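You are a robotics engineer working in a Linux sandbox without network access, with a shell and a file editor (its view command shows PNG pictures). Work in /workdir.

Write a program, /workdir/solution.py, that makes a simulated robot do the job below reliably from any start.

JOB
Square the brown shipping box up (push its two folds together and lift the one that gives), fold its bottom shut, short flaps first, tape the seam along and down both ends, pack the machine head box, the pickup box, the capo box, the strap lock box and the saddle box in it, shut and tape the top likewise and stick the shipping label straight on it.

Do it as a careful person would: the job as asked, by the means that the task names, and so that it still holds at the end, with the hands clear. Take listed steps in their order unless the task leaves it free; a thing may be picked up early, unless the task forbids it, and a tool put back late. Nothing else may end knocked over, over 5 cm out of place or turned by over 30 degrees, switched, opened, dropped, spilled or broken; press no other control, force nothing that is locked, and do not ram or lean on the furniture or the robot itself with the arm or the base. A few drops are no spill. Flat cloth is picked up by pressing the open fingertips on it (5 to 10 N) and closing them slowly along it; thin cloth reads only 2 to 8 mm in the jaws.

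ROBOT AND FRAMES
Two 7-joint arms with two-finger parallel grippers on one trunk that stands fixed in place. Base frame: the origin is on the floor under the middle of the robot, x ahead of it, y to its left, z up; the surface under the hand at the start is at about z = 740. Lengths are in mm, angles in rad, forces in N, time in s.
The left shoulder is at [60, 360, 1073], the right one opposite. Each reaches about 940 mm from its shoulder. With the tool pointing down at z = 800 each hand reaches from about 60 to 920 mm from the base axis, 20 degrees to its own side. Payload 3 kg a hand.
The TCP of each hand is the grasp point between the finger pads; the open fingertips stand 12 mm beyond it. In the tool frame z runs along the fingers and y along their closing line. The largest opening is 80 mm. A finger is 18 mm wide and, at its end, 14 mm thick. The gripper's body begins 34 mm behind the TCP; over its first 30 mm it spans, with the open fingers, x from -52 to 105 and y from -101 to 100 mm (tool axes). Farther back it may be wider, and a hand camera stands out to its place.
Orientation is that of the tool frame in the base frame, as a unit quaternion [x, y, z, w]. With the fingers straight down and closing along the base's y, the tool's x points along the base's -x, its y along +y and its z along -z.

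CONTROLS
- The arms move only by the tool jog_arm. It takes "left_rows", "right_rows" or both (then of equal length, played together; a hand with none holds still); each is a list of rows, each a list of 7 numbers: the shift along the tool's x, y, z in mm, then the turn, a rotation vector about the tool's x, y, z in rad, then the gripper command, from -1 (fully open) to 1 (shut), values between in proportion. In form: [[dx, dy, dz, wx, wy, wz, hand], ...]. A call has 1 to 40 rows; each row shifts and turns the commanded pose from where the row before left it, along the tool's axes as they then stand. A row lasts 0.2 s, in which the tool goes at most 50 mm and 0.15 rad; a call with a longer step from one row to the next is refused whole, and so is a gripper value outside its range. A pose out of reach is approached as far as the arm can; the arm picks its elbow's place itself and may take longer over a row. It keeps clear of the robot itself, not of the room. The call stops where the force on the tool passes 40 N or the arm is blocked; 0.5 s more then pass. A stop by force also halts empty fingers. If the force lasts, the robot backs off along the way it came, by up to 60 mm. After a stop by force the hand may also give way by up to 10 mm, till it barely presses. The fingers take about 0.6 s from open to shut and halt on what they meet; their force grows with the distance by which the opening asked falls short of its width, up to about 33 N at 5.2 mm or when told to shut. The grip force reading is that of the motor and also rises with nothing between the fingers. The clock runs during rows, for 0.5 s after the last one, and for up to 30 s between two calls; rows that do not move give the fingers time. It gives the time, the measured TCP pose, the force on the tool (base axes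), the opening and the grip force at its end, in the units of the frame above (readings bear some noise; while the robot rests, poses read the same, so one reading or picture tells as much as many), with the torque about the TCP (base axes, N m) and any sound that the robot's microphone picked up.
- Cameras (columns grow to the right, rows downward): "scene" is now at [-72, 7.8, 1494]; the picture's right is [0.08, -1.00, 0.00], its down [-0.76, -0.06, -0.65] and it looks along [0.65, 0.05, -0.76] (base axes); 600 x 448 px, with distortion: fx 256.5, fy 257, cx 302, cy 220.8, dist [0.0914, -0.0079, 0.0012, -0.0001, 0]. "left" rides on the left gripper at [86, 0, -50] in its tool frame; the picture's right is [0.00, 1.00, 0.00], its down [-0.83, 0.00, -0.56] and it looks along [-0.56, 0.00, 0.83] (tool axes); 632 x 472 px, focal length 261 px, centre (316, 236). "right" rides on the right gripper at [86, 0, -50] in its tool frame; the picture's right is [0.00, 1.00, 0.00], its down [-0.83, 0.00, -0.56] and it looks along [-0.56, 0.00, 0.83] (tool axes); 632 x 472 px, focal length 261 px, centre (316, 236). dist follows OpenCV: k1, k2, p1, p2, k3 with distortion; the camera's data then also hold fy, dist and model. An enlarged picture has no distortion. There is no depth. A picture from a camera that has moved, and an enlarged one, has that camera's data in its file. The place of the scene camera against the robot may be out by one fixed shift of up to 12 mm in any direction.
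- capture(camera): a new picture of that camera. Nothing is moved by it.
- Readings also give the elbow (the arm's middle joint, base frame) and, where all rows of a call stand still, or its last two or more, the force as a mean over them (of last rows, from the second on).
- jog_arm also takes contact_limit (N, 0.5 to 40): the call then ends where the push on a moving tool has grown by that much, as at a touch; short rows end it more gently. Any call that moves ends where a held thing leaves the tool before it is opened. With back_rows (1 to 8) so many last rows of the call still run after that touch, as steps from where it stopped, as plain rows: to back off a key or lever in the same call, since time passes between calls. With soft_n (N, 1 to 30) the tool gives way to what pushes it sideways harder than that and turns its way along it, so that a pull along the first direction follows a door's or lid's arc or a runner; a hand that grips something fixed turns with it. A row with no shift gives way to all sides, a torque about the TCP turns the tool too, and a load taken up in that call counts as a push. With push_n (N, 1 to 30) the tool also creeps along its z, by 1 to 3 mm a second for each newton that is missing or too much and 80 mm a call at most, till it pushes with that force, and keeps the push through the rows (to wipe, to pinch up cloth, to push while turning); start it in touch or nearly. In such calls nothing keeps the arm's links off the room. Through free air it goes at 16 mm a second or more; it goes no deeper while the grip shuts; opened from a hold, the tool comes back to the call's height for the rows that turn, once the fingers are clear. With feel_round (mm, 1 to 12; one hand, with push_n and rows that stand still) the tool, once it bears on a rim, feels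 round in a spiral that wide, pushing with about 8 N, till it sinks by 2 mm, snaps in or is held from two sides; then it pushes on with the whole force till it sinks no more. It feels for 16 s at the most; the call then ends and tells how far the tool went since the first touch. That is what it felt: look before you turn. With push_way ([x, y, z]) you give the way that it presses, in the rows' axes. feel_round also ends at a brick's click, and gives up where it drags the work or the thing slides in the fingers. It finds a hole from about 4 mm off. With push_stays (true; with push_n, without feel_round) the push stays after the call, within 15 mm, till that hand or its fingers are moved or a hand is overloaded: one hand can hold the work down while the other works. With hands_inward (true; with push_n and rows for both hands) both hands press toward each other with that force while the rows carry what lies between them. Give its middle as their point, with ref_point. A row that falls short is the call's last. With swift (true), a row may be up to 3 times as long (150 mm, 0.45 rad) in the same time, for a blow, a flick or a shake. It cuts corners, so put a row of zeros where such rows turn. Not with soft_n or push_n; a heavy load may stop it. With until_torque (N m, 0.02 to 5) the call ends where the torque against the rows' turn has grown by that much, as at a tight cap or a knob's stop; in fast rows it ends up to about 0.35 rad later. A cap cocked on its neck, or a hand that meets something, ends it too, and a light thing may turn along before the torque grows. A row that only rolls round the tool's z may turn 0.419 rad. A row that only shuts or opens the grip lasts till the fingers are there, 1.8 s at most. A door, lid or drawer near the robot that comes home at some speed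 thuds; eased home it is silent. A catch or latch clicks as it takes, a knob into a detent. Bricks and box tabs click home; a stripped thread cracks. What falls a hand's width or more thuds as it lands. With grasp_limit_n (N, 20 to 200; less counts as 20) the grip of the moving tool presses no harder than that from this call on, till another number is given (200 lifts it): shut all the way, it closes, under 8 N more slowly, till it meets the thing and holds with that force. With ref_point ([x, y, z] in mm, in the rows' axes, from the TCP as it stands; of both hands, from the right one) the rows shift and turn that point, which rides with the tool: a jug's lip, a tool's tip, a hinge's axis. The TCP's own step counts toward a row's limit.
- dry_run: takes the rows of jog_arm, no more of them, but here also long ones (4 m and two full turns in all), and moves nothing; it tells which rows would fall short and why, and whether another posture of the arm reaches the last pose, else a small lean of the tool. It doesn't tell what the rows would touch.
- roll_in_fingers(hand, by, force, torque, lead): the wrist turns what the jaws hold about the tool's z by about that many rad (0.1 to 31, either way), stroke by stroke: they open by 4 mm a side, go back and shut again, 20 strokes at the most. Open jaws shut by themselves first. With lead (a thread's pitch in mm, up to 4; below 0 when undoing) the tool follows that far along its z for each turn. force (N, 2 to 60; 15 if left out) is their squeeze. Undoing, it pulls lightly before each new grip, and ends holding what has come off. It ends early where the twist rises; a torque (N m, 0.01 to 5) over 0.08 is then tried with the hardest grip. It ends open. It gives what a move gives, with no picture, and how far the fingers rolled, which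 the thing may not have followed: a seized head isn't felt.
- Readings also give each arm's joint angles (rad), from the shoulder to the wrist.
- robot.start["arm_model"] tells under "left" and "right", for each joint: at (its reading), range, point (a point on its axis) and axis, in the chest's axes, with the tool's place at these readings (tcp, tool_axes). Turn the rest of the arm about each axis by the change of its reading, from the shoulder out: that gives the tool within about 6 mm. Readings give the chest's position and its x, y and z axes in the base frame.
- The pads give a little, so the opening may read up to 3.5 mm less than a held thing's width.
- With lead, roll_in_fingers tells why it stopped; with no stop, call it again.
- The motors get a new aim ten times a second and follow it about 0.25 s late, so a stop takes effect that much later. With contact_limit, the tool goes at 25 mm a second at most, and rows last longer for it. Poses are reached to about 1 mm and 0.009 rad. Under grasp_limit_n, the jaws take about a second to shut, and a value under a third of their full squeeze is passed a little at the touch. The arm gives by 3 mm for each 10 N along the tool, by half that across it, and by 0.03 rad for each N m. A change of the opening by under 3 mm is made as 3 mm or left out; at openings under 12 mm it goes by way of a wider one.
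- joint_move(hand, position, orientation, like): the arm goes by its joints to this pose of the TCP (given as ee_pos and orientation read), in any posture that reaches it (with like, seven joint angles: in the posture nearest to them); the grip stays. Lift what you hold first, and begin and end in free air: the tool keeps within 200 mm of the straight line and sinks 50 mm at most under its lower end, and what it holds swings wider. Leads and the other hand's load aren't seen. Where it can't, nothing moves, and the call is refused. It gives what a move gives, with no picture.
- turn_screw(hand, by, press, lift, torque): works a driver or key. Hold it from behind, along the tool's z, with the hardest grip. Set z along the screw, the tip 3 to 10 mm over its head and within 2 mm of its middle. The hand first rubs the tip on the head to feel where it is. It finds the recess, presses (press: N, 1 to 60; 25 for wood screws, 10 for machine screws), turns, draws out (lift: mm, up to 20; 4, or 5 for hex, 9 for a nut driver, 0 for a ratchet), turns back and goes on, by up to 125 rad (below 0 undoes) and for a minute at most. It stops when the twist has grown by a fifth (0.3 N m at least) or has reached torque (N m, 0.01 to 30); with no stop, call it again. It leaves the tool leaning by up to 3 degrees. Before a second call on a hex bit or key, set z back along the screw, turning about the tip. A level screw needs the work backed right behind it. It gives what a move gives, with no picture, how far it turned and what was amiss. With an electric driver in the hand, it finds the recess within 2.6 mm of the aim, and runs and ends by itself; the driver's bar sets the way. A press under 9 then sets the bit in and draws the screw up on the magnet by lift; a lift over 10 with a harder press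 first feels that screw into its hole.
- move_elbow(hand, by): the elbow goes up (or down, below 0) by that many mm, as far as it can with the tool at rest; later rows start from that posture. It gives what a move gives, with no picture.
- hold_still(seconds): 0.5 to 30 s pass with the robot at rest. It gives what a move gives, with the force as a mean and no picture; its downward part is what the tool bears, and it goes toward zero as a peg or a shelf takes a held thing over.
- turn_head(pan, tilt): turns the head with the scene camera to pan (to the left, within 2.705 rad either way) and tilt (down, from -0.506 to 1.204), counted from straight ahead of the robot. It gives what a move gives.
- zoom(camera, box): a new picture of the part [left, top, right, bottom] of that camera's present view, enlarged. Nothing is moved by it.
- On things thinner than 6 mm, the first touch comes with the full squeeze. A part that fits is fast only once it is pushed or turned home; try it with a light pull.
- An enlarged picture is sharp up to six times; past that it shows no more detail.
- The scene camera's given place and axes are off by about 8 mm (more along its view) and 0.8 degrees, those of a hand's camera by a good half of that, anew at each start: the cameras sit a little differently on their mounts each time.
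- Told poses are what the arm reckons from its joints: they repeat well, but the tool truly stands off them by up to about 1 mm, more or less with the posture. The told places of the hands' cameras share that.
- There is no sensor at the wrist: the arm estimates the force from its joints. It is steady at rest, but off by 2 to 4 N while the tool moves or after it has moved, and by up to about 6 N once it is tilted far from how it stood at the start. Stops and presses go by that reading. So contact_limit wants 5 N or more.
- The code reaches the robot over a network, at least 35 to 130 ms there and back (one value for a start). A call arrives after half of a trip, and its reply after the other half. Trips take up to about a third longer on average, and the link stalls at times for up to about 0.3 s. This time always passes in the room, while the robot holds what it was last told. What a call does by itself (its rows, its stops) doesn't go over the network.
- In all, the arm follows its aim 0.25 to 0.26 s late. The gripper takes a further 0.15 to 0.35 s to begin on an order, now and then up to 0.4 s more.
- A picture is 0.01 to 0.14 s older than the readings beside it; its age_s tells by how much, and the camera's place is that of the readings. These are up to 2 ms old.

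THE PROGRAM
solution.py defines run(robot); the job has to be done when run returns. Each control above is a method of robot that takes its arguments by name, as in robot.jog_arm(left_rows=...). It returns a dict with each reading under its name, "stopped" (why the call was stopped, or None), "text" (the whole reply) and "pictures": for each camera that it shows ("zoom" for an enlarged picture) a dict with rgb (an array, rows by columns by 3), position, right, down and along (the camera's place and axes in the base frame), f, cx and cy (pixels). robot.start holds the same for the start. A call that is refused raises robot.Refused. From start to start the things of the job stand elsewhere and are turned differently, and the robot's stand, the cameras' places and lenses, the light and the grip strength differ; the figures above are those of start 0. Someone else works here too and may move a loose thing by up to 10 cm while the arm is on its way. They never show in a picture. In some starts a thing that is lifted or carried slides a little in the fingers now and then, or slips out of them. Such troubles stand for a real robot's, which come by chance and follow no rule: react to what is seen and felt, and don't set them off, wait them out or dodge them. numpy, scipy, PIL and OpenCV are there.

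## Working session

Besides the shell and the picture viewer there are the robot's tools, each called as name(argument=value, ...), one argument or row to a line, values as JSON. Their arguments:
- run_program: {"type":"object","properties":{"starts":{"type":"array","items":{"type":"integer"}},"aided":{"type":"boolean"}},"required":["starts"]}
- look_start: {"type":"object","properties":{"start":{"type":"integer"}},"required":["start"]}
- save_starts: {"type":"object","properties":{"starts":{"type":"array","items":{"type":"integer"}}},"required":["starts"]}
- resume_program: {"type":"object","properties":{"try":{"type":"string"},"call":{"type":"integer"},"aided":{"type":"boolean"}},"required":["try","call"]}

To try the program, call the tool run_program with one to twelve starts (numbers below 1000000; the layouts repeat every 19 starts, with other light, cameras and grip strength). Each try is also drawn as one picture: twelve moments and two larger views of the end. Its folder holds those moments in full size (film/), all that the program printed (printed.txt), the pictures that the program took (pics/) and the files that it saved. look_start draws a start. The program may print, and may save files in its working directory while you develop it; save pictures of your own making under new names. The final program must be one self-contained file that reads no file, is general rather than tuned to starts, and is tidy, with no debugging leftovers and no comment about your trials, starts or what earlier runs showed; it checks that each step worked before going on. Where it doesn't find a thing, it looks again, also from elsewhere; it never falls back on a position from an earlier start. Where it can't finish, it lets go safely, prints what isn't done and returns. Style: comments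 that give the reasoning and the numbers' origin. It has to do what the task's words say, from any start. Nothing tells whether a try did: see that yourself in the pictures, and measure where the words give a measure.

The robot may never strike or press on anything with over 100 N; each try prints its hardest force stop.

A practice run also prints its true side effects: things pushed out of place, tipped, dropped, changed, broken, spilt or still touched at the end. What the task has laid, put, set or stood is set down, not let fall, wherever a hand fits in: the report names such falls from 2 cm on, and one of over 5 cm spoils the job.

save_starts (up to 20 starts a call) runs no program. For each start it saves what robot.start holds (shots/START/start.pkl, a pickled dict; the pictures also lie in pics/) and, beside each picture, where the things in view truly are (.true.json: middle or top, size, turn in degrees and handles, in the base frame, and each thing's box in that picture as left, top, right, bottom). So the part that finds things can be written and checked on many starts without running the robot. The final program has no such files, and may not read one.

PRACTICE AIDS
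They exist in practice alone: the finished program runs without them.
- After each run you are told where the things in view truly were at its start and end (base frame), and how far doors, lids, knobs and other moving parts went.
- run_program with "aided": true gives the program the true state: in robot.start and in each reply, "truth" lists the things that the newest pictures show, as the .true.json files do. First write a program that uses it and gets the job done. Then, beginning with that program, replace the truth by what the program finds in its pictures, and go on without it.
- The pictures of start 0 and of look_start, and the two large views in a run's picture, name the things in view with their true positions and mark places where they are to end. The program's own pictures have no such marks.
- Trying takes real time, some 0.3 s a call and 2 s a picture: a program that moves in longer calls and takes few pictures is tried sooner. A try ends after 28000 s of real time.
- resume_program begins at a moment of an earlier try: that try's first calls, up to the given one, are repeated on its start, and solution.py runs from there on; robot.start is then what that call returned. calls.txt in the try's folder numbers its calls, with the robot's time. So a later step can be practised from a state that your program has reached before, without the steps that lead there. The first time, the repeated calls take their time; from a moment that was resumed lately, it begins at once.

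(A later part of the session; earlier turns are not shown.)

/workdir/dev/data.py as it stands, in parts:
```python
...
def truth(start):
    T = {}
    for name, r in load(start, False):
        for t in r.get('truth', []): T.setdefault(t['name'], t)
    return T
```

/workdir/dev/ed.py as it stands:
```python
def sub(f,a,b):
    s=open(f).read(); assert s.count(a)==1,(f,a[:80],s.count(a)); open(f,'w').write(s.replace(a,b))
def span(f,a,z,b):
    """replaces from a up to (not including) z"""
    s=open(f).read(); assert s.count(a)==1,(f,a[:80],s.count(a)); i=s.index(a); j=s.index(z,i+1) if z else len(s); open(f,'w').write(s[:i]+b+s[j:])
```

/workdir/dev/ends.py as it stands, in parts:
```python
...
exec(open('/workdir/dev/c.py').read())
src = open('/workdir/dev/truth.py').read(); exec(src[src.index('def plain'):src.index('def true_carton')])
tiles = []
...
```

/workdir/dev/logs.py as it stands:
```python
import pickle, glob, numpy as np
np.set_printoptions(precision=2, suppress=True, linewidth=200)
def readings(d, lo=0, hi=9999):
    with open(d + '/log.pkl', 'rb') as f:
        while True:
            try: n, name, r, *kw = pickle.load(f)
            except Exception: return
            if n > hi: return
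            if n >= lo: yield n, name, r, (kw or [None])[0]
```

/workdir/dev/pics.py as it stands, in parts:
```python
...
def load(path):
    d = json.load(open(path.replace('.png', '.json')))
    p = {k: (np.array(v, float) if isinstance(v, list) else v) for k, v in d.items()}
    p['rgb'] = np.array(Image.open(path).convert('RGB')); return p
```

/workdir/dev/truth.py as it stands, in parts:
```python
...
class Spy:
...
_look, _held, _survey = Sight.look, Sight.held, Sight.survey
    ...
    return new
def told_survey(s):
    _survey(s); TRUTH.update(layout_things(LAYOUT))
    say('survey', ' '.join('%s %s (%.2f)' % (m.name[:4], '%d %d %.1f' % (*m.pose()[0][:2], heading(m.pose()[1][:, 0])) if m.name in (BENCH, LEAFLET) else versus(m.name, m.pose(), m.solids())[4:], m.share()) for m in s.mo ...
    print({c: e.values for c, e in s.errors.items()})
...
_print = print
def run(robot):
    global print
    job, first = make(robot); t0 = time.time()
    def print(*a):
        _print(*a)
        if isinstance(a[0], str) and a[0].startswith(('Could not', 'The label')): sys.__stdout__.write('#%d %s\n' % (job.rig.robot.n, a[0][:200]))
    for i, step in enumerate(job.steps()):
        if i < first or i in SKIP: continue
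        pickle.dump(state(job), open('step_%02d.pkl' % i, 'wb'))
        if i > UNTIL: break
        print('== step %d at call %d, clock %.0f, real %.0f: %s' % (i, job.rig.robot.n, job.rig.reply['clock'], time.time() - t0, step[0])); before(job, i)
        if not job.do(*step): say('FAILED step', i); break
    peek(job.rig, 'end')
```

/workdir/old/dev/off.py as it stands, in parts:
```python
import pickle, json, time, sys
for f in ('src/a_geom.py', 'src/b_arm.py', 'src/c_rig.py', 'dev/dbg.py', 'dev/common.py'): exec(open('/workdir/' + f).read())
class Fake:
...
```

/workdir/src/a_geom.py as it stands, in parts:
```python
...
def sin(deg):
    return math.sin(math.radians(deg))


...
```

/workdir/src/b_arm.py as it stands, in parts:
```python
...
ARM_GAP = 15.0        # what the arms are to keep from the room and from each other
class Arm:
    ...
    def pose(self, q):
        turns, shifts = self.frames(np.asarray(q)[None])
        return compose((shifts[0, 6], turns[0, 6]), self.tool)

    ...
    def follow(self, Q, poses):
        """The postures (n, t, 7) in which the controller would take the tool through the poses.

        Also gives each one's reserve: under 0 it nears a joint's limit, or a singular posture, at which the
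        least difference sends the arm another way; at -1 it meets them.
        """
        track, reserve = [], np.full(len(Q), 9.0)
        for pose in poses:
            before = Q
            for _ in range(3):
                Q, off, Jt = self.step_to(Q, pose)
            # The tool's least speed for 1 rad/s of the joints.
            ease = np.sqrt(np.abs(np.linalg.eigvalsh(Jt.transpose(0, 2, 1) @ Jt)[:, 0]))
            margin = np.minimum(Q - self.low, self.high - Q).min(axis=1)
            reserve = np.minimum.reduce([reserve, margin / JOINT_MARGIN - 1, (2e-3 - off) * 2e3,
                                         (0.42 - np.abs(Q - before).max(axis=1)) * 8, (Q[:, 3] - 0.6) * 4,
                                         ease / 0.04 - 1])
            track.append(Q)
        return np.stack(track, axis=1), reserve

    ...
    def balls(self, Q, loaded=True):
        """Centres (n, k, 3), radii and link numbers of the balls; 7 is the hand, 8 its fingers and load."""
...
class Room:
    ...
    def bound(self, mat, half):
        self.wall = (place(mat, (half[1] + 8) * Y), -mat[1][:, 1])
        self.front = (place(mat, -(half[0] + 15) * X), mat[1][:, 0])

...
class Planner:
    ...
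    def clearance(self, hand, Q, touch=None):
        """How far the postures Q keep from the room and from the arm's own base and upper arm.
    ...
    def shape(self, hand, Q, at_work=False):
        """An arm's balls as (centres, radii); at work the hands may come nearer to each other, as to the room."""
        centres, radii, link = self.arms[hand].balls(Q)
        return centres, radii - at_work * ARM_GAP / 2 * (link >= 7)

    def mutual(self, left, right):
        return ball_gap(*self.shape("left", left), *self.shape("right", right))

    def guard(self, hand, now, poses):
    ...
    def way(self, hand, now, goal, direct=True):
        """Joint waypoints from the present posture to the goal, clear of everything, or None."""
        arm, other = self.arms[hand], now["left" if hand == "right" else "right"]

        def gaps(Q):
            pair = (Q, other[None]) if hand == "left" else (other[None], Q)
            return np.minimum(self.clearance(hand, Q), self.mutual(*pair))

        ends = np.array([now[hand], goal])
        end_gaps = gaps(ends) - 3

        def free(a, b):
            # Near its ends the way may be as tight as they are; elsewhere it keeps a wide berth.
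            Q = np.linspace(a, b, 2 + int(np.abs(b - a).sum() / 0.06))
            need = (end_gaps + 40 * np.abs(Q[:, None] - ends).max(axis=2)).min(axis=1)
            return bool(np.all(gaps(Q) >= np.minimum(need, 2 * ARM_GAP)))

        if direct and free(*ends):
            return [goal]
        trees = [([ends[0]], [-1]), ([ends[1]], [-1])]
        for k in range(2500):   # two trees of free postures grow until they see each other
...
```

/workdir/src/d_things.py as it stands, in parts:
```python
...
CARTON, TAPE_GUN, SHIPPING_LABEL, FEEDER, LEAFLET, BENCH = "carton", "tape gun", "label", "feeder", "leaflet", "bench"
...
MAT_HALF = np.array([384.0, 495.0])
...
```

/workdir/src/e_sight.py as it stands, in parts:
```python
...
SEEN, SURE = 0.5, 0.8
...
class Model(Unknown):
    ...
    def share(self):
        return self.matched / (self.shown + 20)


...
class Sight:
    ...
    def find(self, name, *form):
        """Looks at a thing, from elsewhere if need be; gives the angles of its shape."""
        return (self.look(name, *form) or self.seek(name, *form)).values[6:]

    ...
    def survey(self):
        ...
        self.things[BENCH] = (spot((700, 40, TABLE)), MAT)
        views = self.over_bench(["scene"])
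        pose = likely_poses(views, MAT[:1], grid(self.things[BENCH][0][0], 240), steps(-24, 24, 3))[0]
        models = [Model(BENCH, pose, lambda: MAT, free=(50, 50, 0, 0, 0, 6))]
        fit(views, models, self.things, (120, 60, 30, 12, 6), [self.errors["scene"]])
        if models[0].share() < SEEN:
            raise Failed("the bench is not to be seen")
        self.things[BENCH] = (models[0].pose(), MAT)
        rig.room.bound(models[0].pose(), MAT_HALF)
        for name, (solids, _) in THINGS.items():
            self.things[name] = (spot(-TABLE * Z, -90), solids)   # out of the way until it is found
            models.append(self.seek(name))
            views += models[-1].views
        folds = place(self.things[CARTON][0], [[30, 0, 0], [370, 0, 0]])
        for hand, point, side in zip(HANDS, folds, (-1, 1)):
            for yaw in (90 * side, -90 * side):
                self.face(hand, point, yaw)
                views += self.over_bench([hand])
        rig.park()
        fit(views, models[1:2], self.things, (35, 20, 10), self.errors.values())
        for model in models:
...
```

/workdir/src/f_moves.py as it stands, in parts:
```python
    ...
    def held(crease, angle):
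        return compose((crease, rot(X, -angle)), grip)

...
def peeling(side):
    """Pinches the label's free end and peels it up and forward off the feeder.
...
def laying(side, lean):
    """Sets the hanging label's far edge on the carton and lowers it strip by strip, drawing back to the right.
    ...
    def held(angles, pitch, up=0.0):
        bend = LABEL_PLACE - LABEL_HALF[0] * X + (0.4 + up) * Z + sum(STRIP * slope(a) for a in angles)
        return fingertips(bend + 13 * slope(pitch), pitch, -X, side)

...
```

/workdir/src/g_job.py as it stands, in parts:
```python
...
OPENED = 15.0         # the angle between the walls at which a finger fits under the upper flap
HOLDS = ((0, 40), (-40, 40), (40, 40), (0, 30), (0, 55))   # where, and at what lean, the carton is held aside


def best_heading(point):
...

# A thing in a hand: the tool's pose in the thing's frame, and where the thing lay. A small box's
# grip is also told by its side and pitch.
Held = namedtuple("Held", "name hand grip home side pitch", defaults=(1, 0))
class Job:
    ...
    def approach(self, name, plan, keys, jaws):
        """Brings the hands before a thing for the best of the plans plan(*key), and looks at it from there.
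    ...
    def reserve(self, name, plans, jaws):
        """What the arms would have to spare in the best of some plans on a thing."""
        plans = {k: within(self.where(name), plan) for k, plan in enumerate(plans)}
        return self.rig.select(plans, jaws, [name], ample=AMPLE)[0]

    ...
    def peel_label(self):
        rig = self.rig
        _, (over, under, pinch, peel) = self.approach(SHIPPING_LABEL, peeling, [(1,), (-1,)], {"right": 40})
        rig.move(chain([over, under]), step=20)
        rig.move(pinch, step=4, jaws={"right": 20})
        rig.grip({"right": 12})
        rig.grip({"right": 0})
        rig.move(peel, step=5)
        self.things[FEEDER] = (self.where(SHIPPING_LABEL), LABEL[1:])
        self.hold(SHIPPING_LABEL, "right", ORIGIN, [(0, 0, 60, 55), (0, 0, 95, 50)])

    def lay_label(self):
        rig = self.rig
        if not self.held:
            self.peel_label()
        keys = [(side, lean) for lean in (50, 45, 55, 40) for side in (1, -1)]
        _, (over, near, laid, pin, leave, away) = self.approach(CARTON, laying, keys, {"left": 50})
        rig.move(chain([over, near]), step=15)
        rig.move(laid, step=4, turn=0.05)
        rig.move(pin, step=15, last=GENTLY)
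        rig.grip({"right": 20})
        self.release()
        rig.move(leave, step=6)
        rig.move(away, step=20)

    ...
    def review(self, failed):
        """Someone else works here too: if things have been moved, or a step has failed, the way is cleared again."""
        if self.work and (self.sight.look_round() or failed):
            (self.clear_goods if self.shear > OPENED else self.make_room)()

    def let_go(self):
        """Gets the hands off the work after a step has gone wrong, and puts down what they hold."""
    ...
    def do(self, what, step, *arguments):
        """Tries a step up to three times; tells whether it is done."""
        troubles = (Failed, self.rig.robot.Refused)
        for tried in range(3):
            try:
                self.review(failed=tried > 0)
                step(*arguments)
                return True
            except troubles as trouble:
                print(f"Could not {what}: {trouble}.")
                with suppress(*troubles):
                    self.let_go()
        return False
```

```bash
cd /workdir; cp -r src old/src_092 2>/dev/null; PYTHONPATH=dev python3 - <<'E'
from ed import *
# 1 label side
sub('src/g_job.py', '''# A thing in a hand: the tool's pose in the thing's frame, and where the thing lay. A small box's
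# grip is also told by its side and pitch.''', '''# A thing in a hand: the tool's pose in the thing's frame, and where the thing lay. The side tells
# which way round the hand is on a small box or the label, the pitch how it leans on a small box.''')
sub('src/g_job.py', '''        _, (over, under, pinch, peel) = self.approach(SHIPPING_LABEL, peeling, [(1,), (-1,)], {"right": 40})
''', '''        # The hand has to lay it the same way round as it took it, or the glue would face up.
        side = max((1, -1), key=lambda side: min(
            self.reserve(SHIPPING_LABEL, [peeling(side)], {"right": 40}),
            self.reserve(CARTON, [laying(side, lean) for lean in PIN_LEANS], {"left": 50, "right": 0})))
        _, (over, under, pinch, peel) = self.approach(SHIPPING_LABEL, peeling, [(side,)], {"right": 40})
''')
sub('src/g_job.py', '''ORIGIN, [(0, 0, 60, 55), (0, 0, 95, 50)])''', '''ORIGIN, [(0, 0, 60, 55), (0, 0, 95, 50)], side)''')
sub('src/g_job.py', '''        keys = [(side, lean) for lean in (50, 45, 55, 40) for side in (1, -1)]
''', '''        keys = [(self.held.side, lean) for lean in PIN_LEANS]
''')
sub('src/g_job.py', '''# where, and at what lean, the carton is held aside
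''', '''# where, and at what lean, the carton is held aside
PIN_LEANS = (50, 45, 55, 40)   # of the hand that pins the label
''')
# 2 shoulders
sub('src/b_arm.py', '''        """An arm's balls as (centres, radii); at work the hands may come nearer to each other, as to the room."""
        centres, radii, link = self.arms[hand].balls(Q)
        return centres, radii - at_work * ARM_GAP / 2 * (link >= 7)
''', '''        """An arm's balls as (centres, radii); at work the hands may come nearer to each other, as to the room.

        The robot itself halts an arm that comes within some 28 mm of the other's shoulder.
        """
        centres, radii, link = self.arms[hand].balls(Q)
        return centres, radii + 15 * (link <= 1) - at_work * ARM_GAP / 2 * (link >= 7)
''')
# 3 way
sub('src/b_arm.py', '''        end_gaps = gaps(ends) - 3
''', '''        end_gaps = gaps(ends) - 3
        if self.mutual(*pair(ends[1:])) < -ARM_GAP:   # the other arm is where this one is to go
            return None
''')
sub('src/b_arm.py', '''        def gaps(Q):
            pair = (Q, other[None]) if hand == "left" else (other[None], Q)
            return np.minimum(self.clearance(hand, Q), self.mutual(*pair))
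''', '''        def pair(Q):
            return (Q, other[None]) if hand == "left" else (other[None], Q)

        def gaps(Q):
            return np.minimum(self.clearance(hand, Q), self.mutual(*pair(Q)))
''')
E
grep -n "blocked\|near robot\|REFUSED" runs/092_start*/trace.txt | cut -c1-260 | head -20; sed -n '/== step 0/,/== step 2/p' runs/092_start63/trace.txt | cut -c1-250 | grep -v "^  *[0-9]" | head -40
```

```text
runs/092_start60/trace.txt:116:   REFUSED joint_move it found no way there; nothing moved
runs/092_start60/trace.txt:117:   REFUSED joint_move it found no way there; nothing moved
runs/092_start62/trace.txt:129:   REFUSED joint_move it found no way there; nothing moved
runs/092_start62/trace.txt:287:   REFUSED joint_move it found no way there; nothing moved
runs/092_start63/trace.txt:85:   REFUSED joint_move it found no way there; nothing moved
runs/092_start63/trace.txt:279:   REFUSED joint_move it found no way there; nothing moved
runs/092_start68/trace.txt:27:   NOTE #50 jog_arm ["stopped in row 2 (right hand): the arm was blocked (arm near the robot's body); the commanded pose is now the measured one"]
runs/092_start68/trace.txt:29:Could not make room: stopped in row 2 (right hand): the arm was blocked (arm near the robot's body); the commanded pose is now the measured one.
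runs/092_start68/trace.txt:30:   REFUSED joint_move it found no way there; nothing moved
runs/092_start68/trace.txt:31:   REFUSED joint_move it found no way there; nothing moved
runs/092_start68/trace.txt:32:   REFUSED joint_move it found no way there; nothing moved
runs/092_start68/trace.txt:33:   REFUSED joint_move it found no way there; nothing moved
runs/092_start68/trace.txt:34:   REFUSED joint_move it found no way there; nothing moved
runs/092_start68/trace.txt:35:   REFUSED joint_move it found no way there; nothing moved
runs/092_start68/trace.txt:117:   REFUSED joint_move it found no way there; nothing moved
runs/092_start68/trace.txt:118:   REFUSED joint_move it found no way there; nothing moved
runs/092_start68/trace.txt:119:   REFUSED joint_move it found no way there; nothing moved
runs/092_start68/trace.txt:120:   REFUSED joint_move it found no way there; nothing moved
runs/092_start68/trace.txt:121:   REFUSED joint_move it found no way there; nothing moved
runs/092_start68/trace.txt:122:   REFUSED joint_move it found no way there; nothing moved
== step 0 at call 0, clock 0, real 0: find the things
   look #6 carton s share 0.98 of 985 moved [-0.4 -4.5] 1.0  ERR [ 5.9 15. ] -1.0 BOX [535.0, 171.0, 742.0] y-90.0 t0 1s
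   look #8 leaflet s share 0.93 of 571 moved [ 7. 13.] 1.5  no truth  1s
   look #10 tape gun s share 0.88 of 838 moved [-4.1 -9.8] -4.6  no truth  2s
   look #12 label s share 0.95 of 1314 moved [3.9 3.6] -179.3  ERR [10.  -9.3] -0.7  1s
   look #14 machine head box s share 0.86 of 384 moved [-8.4  5.9] 0.8  ERR [ 6.1 24.2] -0.8  1s
   look #16 pickup box s share 0.73 of 360 moved [-7.6 16.4] -14.6  ERR [ 4.3 23.5] -0.9  1s
   look #18 capo box s share 0.75 of 324 moved [-5.1 14.3] -9.5  ERR [ 5.1 26.5] -2.5  1s
   look #20 strap lock box s share 0.84 of 288 moved [-17.6   1. ] -70.2  ERR [-17.2 -16.4] 0.7  1s
   look #22 saddle box s share 0.92 of 240 moved [-11.9   9.2] -67.3  ERR [-15.9 -12.5] -0.7  1s
   plan (0, 25) 1.5
   plan (0, 25) 1.5
   posture off by 0.14
   plan (0, 25) 1.5
   plan (0, 25) 1.5
survey benc 751 43 -0.2 (0.96) cart [1.1 1. ] 0.2 (1.00) leaf 874 130 -90.3 (0.98) tape [ 0.9 -2.5] 0.2 (0.87) labe [ 3.2 -2.1] 0.3 (0.90) mach [-0.4  0.8] 0.2 (0.83) pick [ 2.  23.6] -9.0 (0.27) capo [-0.2  0.4] -0.5 (0.81) stra [-0.2 -1. ] 0.8 (0.8
{'scene': array([ 5.4, -2.9, 15.9,  0.1,  0.2,  0.9]), 'left': array([ 3.2,  4. , -3.7, -0. , -0.5,  0.3]), 'right': array([ 0.2, -5.9,  2.6, -0.3, -0.1,  0.3])}
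== step 1 at call 37, clock 40, real 62: make room
== step 2 at call 37, clock 40, real 119: open the flat carton
```

```bash
cd /workdir; cat > /tmp/q4.py <<'E'
import sys; sys.path.insert(0,'dev')
from logs import *
import collections
best=collections.defaultdict(float); ref=[]
for d in sorted(glob.glob('runs/0[89]*_start*')):
    try:
        for n,name,r,kw in readings(d):
            if isinstance(r,str):
                if kw and 'like' in kw: ref.append((d[5:],n,kw['hand'],np.array(kw['like'])))
                continue
            for h in ('left','right'):
                q=r.get(h+'_joint angles')
                if q is not None:
                    k=(h,round(q[4]*2)/2); best[k]=max(best[k],q[3])
            if r.get('stopped') and 'body' in r['stopped']: print(d,n,r['stopped'][:70],r['left_joint angles'],r['right_joint angles'])
    except FileNotFoundError: pass
for k in sorted(best): print(k,best[k],end='; ')
print(); print(len(ref))
for x in ref:
    if x[3][3]>2.7: print(*x)
import pickle; s=pickle.load(open('shots/0/start.pkl','rb')); print(s['arm_model']['right']['range'], s['arm_model']['left']['range'])
E
python3 /tmp/q4.py 2>&1 | tail -50
```

```text
091_start68 207 right [-1.54  1.1   1.62  2.82 -1.86  1.02 -1.73]
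091_start68 208 right [-1.56  1.12  1.67  2.82 -1.9   0.88 -1.64]
091_start68 209 right [-1.45  0.78  2.2   2.9  -2.21  0.89 -1.15]
091_start68 210 right [-1.52  0.96  1.96  2.86 -2.07  0.81 -1.35]
091_start68 211 right [-1.55  1.04  1.84  2.84 -2.    0.78 -1.45]
091_start68 212 right [-1.45  1.04  1.74  2.84 -2.01  0.81 -1.58]
091_start68 213 right [-1.52  1.09  1.73  2.83 -1.97  0.77 -1.57]
091_start68 214 right [-1.55  1.11  1.73  2.83 -1.95  0.75 -1.56]
091_start68 216 right [-1.54  1.1   1.62  2.82 -1.86  1.02 -1.73]
091_start68 218 right [-1.54  1.1   1.62  2.82 -1.86  1.02 -1.73]
091_start68 220 right [-1.54  1.1   1.62  2.82 -1.86  1.02 -1.73]
092_start60 204 right [-1.31  0.67  1.5   2.73 -1.76  0.98 -0.39]
092_start60 205 right [-0.99  0.55  1.87  2.81 -1.83  1.12  0.57]
092_start68 52 right [ 1.96 -0.57 -1.83  2.9  -0.89  0.35 -1.61]
092_start68 53 right [ 2.23 -0.4  -2.09  2.89 -0.94  0.27 -1.86]
092_start68 54 right [ 2.36 -0.31 -2.22  2.89 -0.97  0.23 -1.99]
092_start68 56 right [ 2.18 -0.17 -1.43  2.91 -1.13  0.03 -1.75]
092_start68 57 right [ 2.11 -0.29 -1.66  2.9  -0.95  0.25 -1.8 ]
092_start68 58 right [ 2.07 -0.35 -1.77  2.9  -0.86  0.35 -1.82]
092_start68 238 right [-1.54  1.22  1.6   2.83 -1.9   1.12 -1.77]
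092_start68 240 right [-1.54  1.22  1.6   2.83 -1.9   1.12 -1.77]
092_start68 242 right [-1.54  1.22  1.6   2.83 -1.9   1.12 -1.77]
092_start68 243 right [-1.57  1.06  1.78  2.92 -1.78  1.13 -1.51]
092_start68 244 right [-1.54  1.11  1.76  2.84 -1.79  1.06 -1.65]
092_start68 246 right [-1.54  1.11  1.76  2.84 -1.79  1.06 -1.65]
092_start68 248 right [-1.54  1.22  1.6   2.83 -1.9   1.12 -1.77]
092_start68 249 right [-1.56  1.2   1.76  2.83 -1.85  1.06 -1.7 ]
092_start68 251 right [-1.56  1.2   1.76  2.83 -1.85  1.06 -1.7 ]
092_start68 253 right [-1.54  1.22  1.6   2.83 -1.9   1.12 -1.77]
092_start68 255 right [-1.54  1.22  1.6   2.83 -1.9   1.12 -1.77]
092_start68 256 right [-1.62  1.22  1.82  2.84 -1.89  1.08 -1.82]
092_start68 258 right [-1.54  1.22  1.6   2.83 -1.9   1.12 -1.77]
092_start68 260 right [-1.54  1.22  1.6   2.83 -1.9   1.12 -1.77]
092_start68 261 right [-1.59  1.23  1.75  2.83 -1.89  1.08 -1.76]
092_start68 557 right [-1.53  1.36  1.59  2.83 -1.94  1.24 -1.81]
092_start68 559 right [-1.53  1.36  1.59  2.83 -1.94  1.24 -1.81]
092_start68 561 right [-1.53  1.36  1.59  2.83 -1.94  1.24 -1.81]
092_start68 563 right [-1.53  1.36  1.59  2.83 -1.94  1.24 -1.81]
092_start68 565 right [-1.53  1.36  1.59  2.83 -1.94  1.24 -1.81]
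092_start68 567 right [-1.53  1.36  1.59  2.83 -1.94  1.24 -1.81]
092_start68 568 right [-0.94  0.87  1.43  2.9  -2.18  1.36 -1.69]
092_start68 569 right [-1.23  1.04  1.52  2.85 -2.03  1.25 -1.71]
092_start68 570 right [-1.37  1.12  1.57  2.83 -1.95  1.19 -1.73]
092_start68 572 right [-1.53  1.36  1.59  2.83 -1.94  1.24 -1.81]
092_start68 574 right [-1.53  1.36  1.59  2.83 -1.94  1.24 -1.81]
092_start68 575 right [-1.51  1.31  1.63  2.83 -1.92  1.18 -1.8 ]
092_start68 577 right [-1.53  1.36  1.59  2.83 -1.94  1.24 -1.81]
092_start68 579 right [-1.53  1.36  1.59  2.83 -1.94  1.24 -1.81]
092_start68 580 right [-1.51  1.27  1.61  2.82 -1.92  1.21 -1.79]
[[-2.86234, 2.86234], [-1.72788, 1.72788], [-2.86234, 2.86234], [0.10472, 3.03687], [-2.86234, 2.86234], [-0.57596, 3.12414], [-3.64774, 2.07694]] [[-2.86234, 2.86234], [-1.72788, 1.72788], [-2.86234, 2.86234], [0.10472, 3.03687], [-2.86234, 2.86234], [-0.57596, 3.12414], [-3.64774, 2.07694]]
```

```bash
cd /workdir; python3 /tmp/q4.py 2>&1 | grep -v "^0[89]._start" | cut -c1-900 | head -8; grep -n "plan\|posture" runs/092_start68/trace.txt | sed -n 1,3p >/dev/null; sed -n 112,135p runs/092_start68/trace.txt | cut -c1-120
```

```text
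runs/092_start68 50 stopped in row 2 (right hand): the arm was blocked (arm near the robot [0.094, -1.1, 0.003, 2.648, 0.003, 1.552, 0.096] [2.496, -0.215, -2.354, 2.887, -0.99, 0.182, -2.114]
('left', -2.5) 2.52; ('left', -2.0) 2.539; ('left', -1.5) 2.651; ('left', -1.0) 2.557; ('left', -0.5) 2.897; ('left', 0.0) 2.892; ('left', 0.5) 2.894; ('left', 1.0) 2.885; ('left', 1.5) 2.882; ('left', 2.0) 2.909; ('left', 2.5) 2.878; ('left', 3.0) 2.899; ('right', -3.0) 2.648; ('right', -2.5) 2.911; ('right', -2.0) 2.901; ('right', -1.5) 2.868; ('right', -1.0) 2.944; ('right', -0.5) 2.824; ('right', 0.0) 2.796; ('right', 0.5) 2.857; ('right', 1.0) 2.869; ('right', 1.5) 2.922; ('right', 2.0) 2.922; ('right', 2.5) 2.922; ('right', 3.0) 2.66; 
205
[[-2.86234, 2.86234], [-1.72788, 1.72788], [-2.86234, 2.86234], [0.10472, 3.03687], [-2.86234, 2.86234], [-0.57596, 3.12414], [-3.64774, 2.07694]] [[-2.86234, 2.86234], [-1.72788, 1.72788], [-2.86234, 2.86234], [0.10472, 3.03687], [-2.86234, 2.86234], [-0.57596, 3.12414], [-3.64774, 2.07694]]
   413 #220 move(flat, step=10, last=GENTLY)   l F[ 0.6 -0.3 13.4] d[ 1.5 -1.8  7.5] T0.05 w78.0
   414 #221 move(away, step=20)                l F[0.4 0.8 0. ] d[ 0.2 -0.1 -0.7] T0.03 w80.1
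   look #224 carton slr share 0.79 of 3483 moved [ 4.9 -0.4] 0.6 [41.9 41.9] ERR [0.2 0.2] 0.1 BOX [454.0, -19.0, 877.0]
== step 6 at call 224, clock 414, real 982: tape its bottom
   plan () 0.6
   REFUSED joint_move it found no way there; nothing moved
   REFUSED joint_move it found no way there; nothing moved
   REFUSED joint_move it found no way there; nothing moved
   REFUSED joint_move it found no way there; nothing moved
   REFUSED joint_move it found no way there; nothing moved
   REFUSED joint_move it found no way there; nothing moved
   REFUSED joint_move it found no way there; nothing moved
   REFUSED joint_move it found no way there; nothing moved
   REFUSED joint_move it found no way there; nothing moved
   posture off by 0.26
   REFUSED joint_move it found no way there; nothing moved
   REFUSED joint_move it found no way there; nothing moved
   REFUSED joint_move it found no way there; nothing moved
   REFUSED joint_move it found no way there; nothing moved
   REFUSED joint_move it found no way there; nothing moved
   REFUSED joint_move it found no way there; nothing moved
   plan () 0.6
   447 #263 key = self.ready({key: within(befo r F[0.2 0.1 1.3] d[ 0.5 -0.6  0. ] T0.11 w50.4
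   look #266 tape gun slr share 0.92 of 2115 moved [ 0.4 -0.9] -0.0  ERR [-0.1  0. ] 0.3  2s
```

```bash
cd /workdir; PYTHONPATH=dev python3 - <<'E'
from ed import *
sub('src/b_arm.py', '''            margin = np.minimum(Q - self.low, self.high - Q).min(axis=1)
            reserve = np.minimum.reduce([reserve, margin''', '''            # With its bridge rolled towards the upper arm, the forearm folds up 0.16 rad less.
            margin = np.minimum(np.minimum(Q - self.low, self.high - Q).min(axis=1),
                                self.high[3] + 0.16 * np.sin(Q[:, 4]) - Q[:, 3])
            reserve = np.minimum.reduce([reserve, margin''')
span('src/g_job.py', '''        troubles = (Failed, self.rig.robot.Refused)
''', '''

def run(robot)''', '''        troubles = (Failed, self.rig.robot.Refused)
        for tried in range(4):
            try:
                if tried:
                    self.let_go()
                self.review(failed=tried > 0)
                step(*arguments)
                return True
            except troubles as trouble:
                print(f"Could not {what}: {trouble}.")
        with suppress(*troubles):
            self.let_go()
        return False
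''')
sub('src/g_job.py','Tries a step up to three times','Tries a step up to four times')
sub('src/e_sight.py','''        rig.room.bound(models[0].pose(), MAT_HALF)
        self.models = models''','''        rig.room.bound(models[0].pose(), MAT_HALF)
        for model in models[1:]:
            if model.share() < SEEN:
                self.find(model.name)
''')
# harness: catch the models without help from the program
sub('dev/truth.py','''def told_survey(s):
    _survey(s); ''','''_fit = fit
def fit(views, models, *a, **k):
    if len(models) > 2: JOB.sight.models = models
    return _fit(views, models, *a, **k)
def told_survey(s):
    JOB.sight.models = []; _survey(s); ''')
E
(python3 dev/fake.py 16,18,11,9,6,3,5,7,8 > /tmp/f1.txt 2>&1 &) ; (python3 dev/fake.py 0,1,2,4,10,12,13,14,15,17 > /tmp/f2.txt 2>&1 &); sed -n '/== step 1 /,/== step 2 /p' runs/092_start68/trace.txt | cut -c1-170 | grep -v REFUSED; sed -n '/== step 13 /,/== step 14 /p' runs/092_start72/trace.txt | cut -c1-170 | grep -v REFUSED
```

```text
== step 1 at call 37, clock 45, real 74: make room
   plan (-275, 0, 1) 0.4
    83 #41 key = self.ready({key: within(befo r F[ 0.6 -1.1  1.8] d[ 0.5 -0.4 -0.3] T0.15 w49.9
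   look #44 tape gun slr share 0.94 of 1645 moved [ 0.8 -0.9] -0.0  ERR [-0.  0.] 0.3  5s
    85 #45 move(chain([over, near]))          r F[-1.4  0.9  1.2] d[-0.4 -0.3 -0.1] T-0.05 w49.9
    87 #46 move(down, contact_limit=12)       r F[-0.5  0.   0.9] d[0.3 0.  0.2] T0.06 w49.9
    89 #47 if not take({"right": HANDLE_WIDTH r F[-0.4 -0.3  0.9] d[ 0.3 -0.1  0.2] T0.05 w22.1
    91 #48 move(drag, step=6, turn=0.04)      r F[ 1.9 -0.5 -0.8] d[ 0.9 -0.3  0.5] T0.10 w22.1
    93 #49 grip({"right": 50})                r F[ 0.8 -0.8 -1. ] d[ 1.  -0.3  0.5] T0.25 w49.9
   NOTE #50 jog_arm ["stopped in row 2 (right hand): the arm was blocked (arm near the robot's body); the commanded pose is now the measured one"]
    96 #50 move(lift)                         r F[-0.4  0.7  0.5] d[0. 0. 0.] T-0.05 w49.9
Could not make room: stopped in row 2 (right hand): the arm was blocked (arm near the robot's body); the commanded pose is now the measured one.
   look #63 tape gun s share 0.91 of 854 moved [-36.5   1.7] 0.0  no truth  1s
   plan ('left', -1, 0, -20) 0.5
   145 #73 key = self.ready({key: within(befo l F[-0.6  0.7  0.1] d[-0.  -0.4  0. ] T-0.11 w74.1
   look #76 saddle box slr share 0.92 of 852 moved [0.8 0.2] -0.3  ERR [-1.5  1. ] 0.5  2s
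   147 #77 move(chain([over, near]))          l F[-0.1  0.   0.8] d[ 0.8 -0.2  0.4] T0.08 w74.1
   149 #78 move(down, contact_limit=8)        l F[-0.3  0.3 -0.4] d[ 0.2 -0.4  0.2] T-0.09 w74.1
   151 #79 in_line = take({hand: width}, 20)  l F[ 0.1  0.4 -0.9] d[ 0.1 -0.3  0.2] T-0.05 w48.1
   152 #80 move(lift, step=25)                l F[-0.1  0.5 -0.9] d[-0.5 -0.1  0.3] T-0.21 w48.1
   plan 0 1.5
   NOTE #82 joint_move ['stopped (left hand): the held thing left the tool; the commanded pose is now the measured one']
   posture off by 1.07
Could not make room: stopped (left hand): the held thing left the tool; the commanded pose is now the measured one.
   look #93 saddle box s share 0.86 of 288 moved [ 11.7 -32. ] 1.5  ERR [-0.2  1.3] -0.0  1s
   plan ('left', 1, 0, 0) 1.5
   206 #97 key = self.ready({key: within(befo l F[-1.   0.6  0.5] d[-0.1  0.3  0.3] T-0.11 w73.6
   look #100 saddle box slr share 0.90 of 816 moved [-0.  1.] -0.6  ERR [-0.2  0.3] 0.5  2s
   208 #101 move(chain([over, near]))          l F[-0.4  0.1  1. ] d[ 0.2 -0.   1. ] T-0.07 w73.6
   209 #102 move(down, contact_limit=8)        l F[ 0.1 -0.5  1.5] d[0.5 0.1 0.3] T0.02 w73.6
   211 #103 in_line = take({hand: width}, 20)  l F[-0.1  0.4  0. ] d[0.  0.2 0.3] T-0.02 w43.2
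   212 #104 move(lift, step=25)                l F[-0.8 -0.2 -0.8] d[-0.1 -0.6 -0.3] T-0.01 w43.2
   plan 0 1.5
   223 #106 move(near, step=25)                l F[ 0.3 -0.8  0.2] d[ 0.4 -0.1  0.7] T-0.11 w43.2
   225 #107 move(down, step=4, contact_limit=6 l F[-0.6 -1.   1.5] d[ 0.  -0.6  0.1] T0.03 w43.2
   227 #108 grip({hand: GOODS[name][1] + 24})  l F[-0.4  0.3  1.1] d[-0.2  0.4 -0.8] T-0.20 w68.1
   228 #109 move(lift, step=25)                l F[-0.4  0.7  0.3] d[-0.2 -0.3 -0.4] T-0.13 w68.1
== step 2 at call 109, clock 228, real 724: open the flat carton
== step 13 at call 404, clock 586, real 991: pack the saddle box
   plan ('left', 1, -15, 0) 1.5
   595 #411 key = self.ready({key: within(befo l F[ 0.6  3.3 -0.5] d[-0.   0.1 -0.1] T-0.23 w74.2
   look #414 saddle box slr share 0.94 of 336 moved [-0.2  0.8] -0.1  ERR [ 0.1 -0.1] 0.5  2s
   598 #415 move(chain([over, near]))          l F[ 0.6  3.4 -0.1] d[0.1 0.4 0.6] T-0.07 w74.2
   600 #416 move(down, contact_limit=8)        l F[0.5 2.6 1.1] d[ 0.1 -0.   1. ] T-0.19 w74.2
   602 #417 in_line = take({hand: width}, 20)  l F[0.7 2.6 1.1] d[ 0.1 -0.   1.1] T-0.21 w43.2
   NOTE #418 jog_arm ['stopped in row 3 (left hand): the held thing left the tool; the commanded pose is now the measured one']
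   604 #418 move(lift, step=25)                l F[0.9 3.4 0.2] d[0. 0. 0.] T-0.14 w37.4
Could not pack the saddle box: stopped in row 3 (left hand): the held thing left the tool; the commanded pose is now the measured one.
   plan ('left', 1, -15, 0) 1.5
   620 #429 key = self.ready({key: within(befo l F[-0.5  1.4 -0.8] d[-0.5  0.3  0.1] T-0.17 w73.4
   look #432 saddle box slr share 0.93 of 336 moved [-0.9  0.7] -1.0  ERR [-0.2 -0.4] -0.1  2s
   622 #433 move(chain([over, near]))          l F[ 0.6  2.8 -1. ] d[0.4 0.1 0.7] T-0.04 w73.4
   623 #434 move(down, contact_limit=8)        l F[0.6 2.8 0.1] d[ 0.1 -0.5 -0.1] T-0.06 w73.4
   627 #435 in_line = take({hand: width}, 20)  l F[ 0.2  4.2 -0.4] d[ 0.1 -0.1 -0. ] T-0.19 w0.0
Could not pack the saddle box: the saddle box is not in the fingers.
   630 #437 self.grip({hand: min(80, self.open l F[ 0.3  4.3 -0.5] d[ 0.1 -0.1 -0. ] T-0.18 w20.2
   631 #438 self.move({hand: [shifted(self.aim l F[ 0.3  2.3 -2.7] d[-0.1 -0.1 -0.9] T-0.10 w20.2
   plan ('left', 1, -15, 0) 1.5
   644 #447 key = self.ready({key: within(befo l F[-0.3  2.7  1.3] d[0.3 0.  0. ] T-0.19 w73.4
   look #450 saddle box slr share 0.94 of 432 moved [-66.3 -12.2] -0.5  ERR [-1.1  0.1] -0.6  2s
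   plan ('left', 1, 0, 0) 1.4
   look #456 saddle box slr share 0.92 of 240 moved [-0.1  0.1] 0.1  ERR [-1.  0.] -0.7  2s
   650 #457 move(chain([over, near]))          l F[ 1.   2.2 -1.1] d[-0.6 -0.1 -0.1] T-0.12 w73.4
   652 #458 move(down, contact_limit=8)        l F[-0.1  2.7  1.6] d[-0.2  0.4 -0.1] T-0.24 w73.4
   655 #459 in_line = take({hand: width}, 20)  l F[ 0.5  2.2 -1.4] d[-0.2 -0.1 -0.2] T-0.18 w43.2
   656 #460 move(lift, step=25)                l F[ 1.2  2.5 -1.9] d[-0.1 -0.1 -0.2] T-0.28 w43.2
   plan (1, 0) 1.5
   look #465 carton slr share 0.93 of 1127 moved [-0.1 -0.4] -0.1  ERR [-0.6  1.9] -0.1 BOX [450.0, -6.0, 792.0] y133.0 t90 bbf:90.1 fbf:90.1 lbf:89.9 lw:88.8 rw:88.8 3s
   667 #466 move(chain([over, near]), step=15) l F[ 0.4  4.6 -0.4] d[ 0.2  0.  -0.2] T-0.42 w43.2
   668 #467 move(down, step=4, contact_limit=5 l F[-1.6  2.  -0.9] d[-0.   0.4 -0.1] T-0.44 w43.2
   669 #468 grip({hand: width + 10})           l F[-1.5  1.8 -0.7] d[ 0.1  0.4 -0.1] T-0.42 w54.0
   671 #469 move(away, step=25)                l F[-1.1  1.6 -0.6] d[0.1 0.8 0. ] T-0.25 w54.0
== step 14 at call 469, clock 671, real 1088: fold its top shutTraceback (most recent call last):
  File "<stdin>", line 7, in <module>
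  File "/workdir/dev/ed.py", line 5, in span
    s=open(f).read(); assert s.count(a)==1,(f,a[:80],s.count(a)); i=s.index(a); j=s.index(z,i+1) if z else len(s); open(f,'w').write(s[:i]+b+s[j:])
                                                                                  ~~~~~~~^^^^^^^
ValueError: substring not found
```

```bash
cd /workdir; PYTHONPATH=dev python3 - <<'E'
from ed import *
span('src/g_job.py', '''        troubles = (Failed, self.rig.robot.Refused)
''', None, '''        troubles = (Failed, self.rig.robot.Refused)
        for tried in range(4):
            try:
                if tried:
                    self.let_go()
                self.review(failed=tried > 0)
                step(*arguments)
                return True
            except troubles as trouble:
                print(f"Could not {what}: {trouble}.")
        with suppress(*troubles):
            self.let_go()
        return False
''')
sub('src/g_job.py','Tries a step up to three times','Tries a step up to four times')
sub('src/e_sight.py','''        rig.room.bound(models[0].pose(), MAT_HALF)
        self.models = models''','''        rig.room.bound(models[0].pose(), MAT_HALF)
        for model in models[1:]:
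            if model.share() < SEEN:
                self.find(model.name)''')
# harness: catch the models without help from the program
sub('dev/truth.py','''def told_survey(s):
    _survey(s); ''','''_fit = fit
def fit(views, models, *a, **k):
    if len(models) > 2: JOB.sight.models = models
    return _fit(views, models, *a, **k)
def told_survey(s):
    JOB.sight.models = []; _survey(s); ''')
E
tail -c 300 src/e_sight.py | cat -A | tail -4; head -3 src/f_moves.py | cat -A; ls runs/092_start72 | grep -v "look_\|step_"; cat runs/092_start72/*.txt | grep -i -A12 "side effects" | head -30
```

```text
        rig.room.bound(models[0].pose(), MAT_HALF)$
        for model in models[1:]:$
            if model.share() < SEEN:$
                self.find(model.name)$
$
$
# ---------------------------------------------------------------- the hands' paths$
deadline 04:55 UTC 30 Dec
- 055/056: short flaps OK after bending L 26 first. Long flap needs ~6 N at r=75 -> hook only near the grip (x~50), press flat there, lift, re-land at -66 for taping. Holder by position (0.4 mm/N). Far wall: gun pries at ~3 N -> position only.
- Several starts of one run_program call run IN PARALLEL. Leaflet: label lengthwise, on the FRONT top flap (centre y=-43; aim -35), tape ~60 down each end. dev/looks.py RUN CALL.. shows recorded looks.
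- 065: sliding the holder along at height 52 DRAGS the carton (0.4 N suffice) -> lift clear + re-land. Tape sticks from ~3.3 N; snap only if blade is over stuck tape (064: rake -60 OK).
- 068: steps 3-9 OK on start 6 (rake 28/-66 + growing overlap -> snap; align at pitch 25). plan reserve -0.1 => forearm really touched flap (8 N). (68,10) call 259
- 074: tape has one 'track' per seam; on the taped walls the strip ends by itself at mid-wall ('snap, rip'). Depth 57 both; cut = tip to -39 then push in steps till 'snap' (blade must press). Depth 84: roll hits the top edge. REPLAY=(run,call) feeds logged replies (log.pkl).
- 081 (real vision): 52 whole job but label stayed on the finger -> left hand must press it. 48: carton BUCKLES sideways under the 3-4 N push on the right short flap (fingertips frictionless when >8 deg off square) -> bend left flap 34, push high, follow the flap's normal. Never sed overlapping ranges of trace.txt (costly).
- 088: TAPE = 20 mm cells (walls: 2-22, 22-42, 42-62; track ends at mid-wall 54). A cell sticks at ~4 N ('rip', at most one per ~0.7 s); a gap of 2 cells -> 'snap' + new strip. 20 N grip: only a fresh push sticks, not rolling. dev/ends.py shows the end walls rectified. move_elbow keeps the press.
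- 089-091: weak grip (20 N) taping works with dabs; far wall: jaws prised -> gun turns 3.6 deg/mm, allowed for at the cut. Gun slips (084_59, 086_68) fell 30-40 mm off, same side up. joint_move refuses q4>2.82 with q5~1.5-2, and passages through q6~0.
calls.txt
film
film.png
log.pkl
pics
printed.txt
solution.py
trace.txt
```

```bash
cd /workdir; for d in runs/0[89]*_start*; do [ -f $d/trace.txt ] && awk -v d=${d#runs/} '/^== step/{s=$3} /^Could not/{print d, "s" s, substr($0,1,130)} /look #/ && s>0 { if (match($0,/moved \[[^]]*\]/)) {m=substr($0,RSTART+7,RLENGTH-8); split(m,a," "); if (a[1]*a[1]+a[2]*a[2]>1600) print d, "s" s, substr($0,4,75)} }' $d/trace.txt; done | grep -v "^08[0-3]" | cut -c1-150 | head -70; cat /tmp/f1.txt /tmp/f2.txt
```

```text
084_start59 s10 Could not pack the pickup box: stopped (left hand): the held thing left the tool; the commanded pose is now the measured one.
084_start59 s10 look #346 pickup box s share 0.69 of 318 moved [-33.5 -65.3] -72.5  ERR [0.
084_start59 s11 Could not pack the capo box: the capo box does not stay in its place.
084_start59 s11 Could not pack the capo box: the capo box does not stay in its place.
084_start59 s12 Could not pack the strap lock box: the strap lock box is not in the fingers.
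084_start59 s12 look #490 strap lock box s share 0.80 of 288 moved [-92.5 -20.2] 3.8  ERR [
084_start59 s15 Could not tape its top: stopped in row 7 (right hand): the held thing left the tool; the commanded pose is now the measured one.
084_start60 s15 Could not tape its top: the right arm would meet a joint's limit.
084_start60 s15 Could not tape its top: the right arm would meet a joint's limit.
084_start60 s15 Could not tape its top: the right arm would meet a joint's limit.
084_start62 s3 Could not stand it bottom up: no free way for the right arm.
084_start62 s3 Could not stand it bottom up: no free way for the right arm.
084_start62 s3 Could not stand it bottom up: no free way for the right arm.
084_start63 s0 Could not find the things: the leaflet is not to be seen.
084_start63 s0 Could not find the things: the leaflet is not to be seen.
084_start63 s0 Could not find the things: the leaflet is not to be seen.
084_start67 s6 Could not tape its bottom: no posture of the arms serves for the move.
086_start58 s6 Could not tape its bottom: no posture of the arms serves for the move.
086_start61 s9 Could not pack the machine head box: the machine head box is not in the fingers.
086_start61 s9 look #315 machine head box s share 0.80 of 324 moved [98.5 -6.7] -0.6  ERR 
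086_start61 s12 Could not pack the strap lock box: stopped (left hand): the held thing left the tool; the commanded pose is now the measured one.
086_start64 s16 Could not lay the label on it: the left arm would touch the wall, the bench or the head.
086_start65 s6 Could not tape its bottom: the right hand met nothing to press on.
086_start65 s6 Could not tape its bottom: no tape came off along the near end.
086_start65 s6 Could not tape its bottom: the right hand met nothing to press on.
086_start68 s6 Could not tape its bottom: no tape came off along the near end.
086_start68 s6 Could not tape its bottom: stopped in row 7 (right hand): the held thing left the tool; the commanded pose is now the measured one
086_start68 s6 look #289 tape gun s share 0.90 of 880 moved [-28.6 -28.1] 2.0  no truth  1
086_start68 s6 Could not tape its bottom: no posture of the arms serves for the move.
086_start70 s12 Could not pack the strap lock box: the strap lock box is not in the fingers.
086_start70 s12 look #431 strap lock box s share 0.92 of 288 moved [ 29.9 -81.5] 2.1  ERR [
087_start65 s6 Could not tape its bottom: no posture of the arms serves for the move.
087_start65 s6 Could not tape its bottom: no posture of the arms serves for the move.
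087_start65 s6 Could not tape its bottom: no posture of the arms serves for the move.
088_start65 s6 Could not tape its bottom: no tape came off along the far end.
092_start62 s12 Could not pack the strap lock box: stopped in row 3 (left hand): the held thing left the tool; the commanded pose is now the measu
092_start62 s12 look #415 strap lock box s share 0.88 of 288 moved [72.3 58.7] -15.8  ERR [
092_start63 s17 Could not press the label down: the label is not to be seen on the carton.
092_start63 s17 Could not press the label down: the label is not to be seen on the carton.
092_start63 s17 Could not press the label down: the label is not to be seen on the carton.
092_start68 s1 Could not make room: stopped in row 2 (right hand): the arm was blocked (arm near the robot's body); the commanded pose is now the
092_start68 s1 Could not make room: stopped (left hand): the held thing left the tool; the commanded pose is now the measured one.
092_start68 s17 Could not press the label down: the label is not to be seen on the carton.
092_start68 s17 Could not press the label down: the label is not to be seen on the carton.
092_start68 s17 Could not press the label down: the label is not to be seen on the carton.
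092_start72 s13 Could not pack the saddle box: stopped in row 3 (left hand): the held thing left the tool; the commanded pose is now the measured 
092_start72 s13 Could not pack the saddle box: the saddle box is not in the fingers.
092_start72 s13 look #450 saddle box slr share 0.94 of 432 moved [-66.3 -12.2] -0.5  ERR [-
092_start73 s6 Could not tape its bottom: the right hand fell short by 46 mm and 0.18 rad.
092_start75 s6 Could not tape its bottom: the right hand fell short by 46 mm and 0.18 rad.
092_start75 s6 Could not tape its bottom: the right hand fell short by 47 mm and 0.18 rad.
092_start75 s6 Could not tape its bottom: the right hand fell short by 49 mm and 0.19 rad.
```

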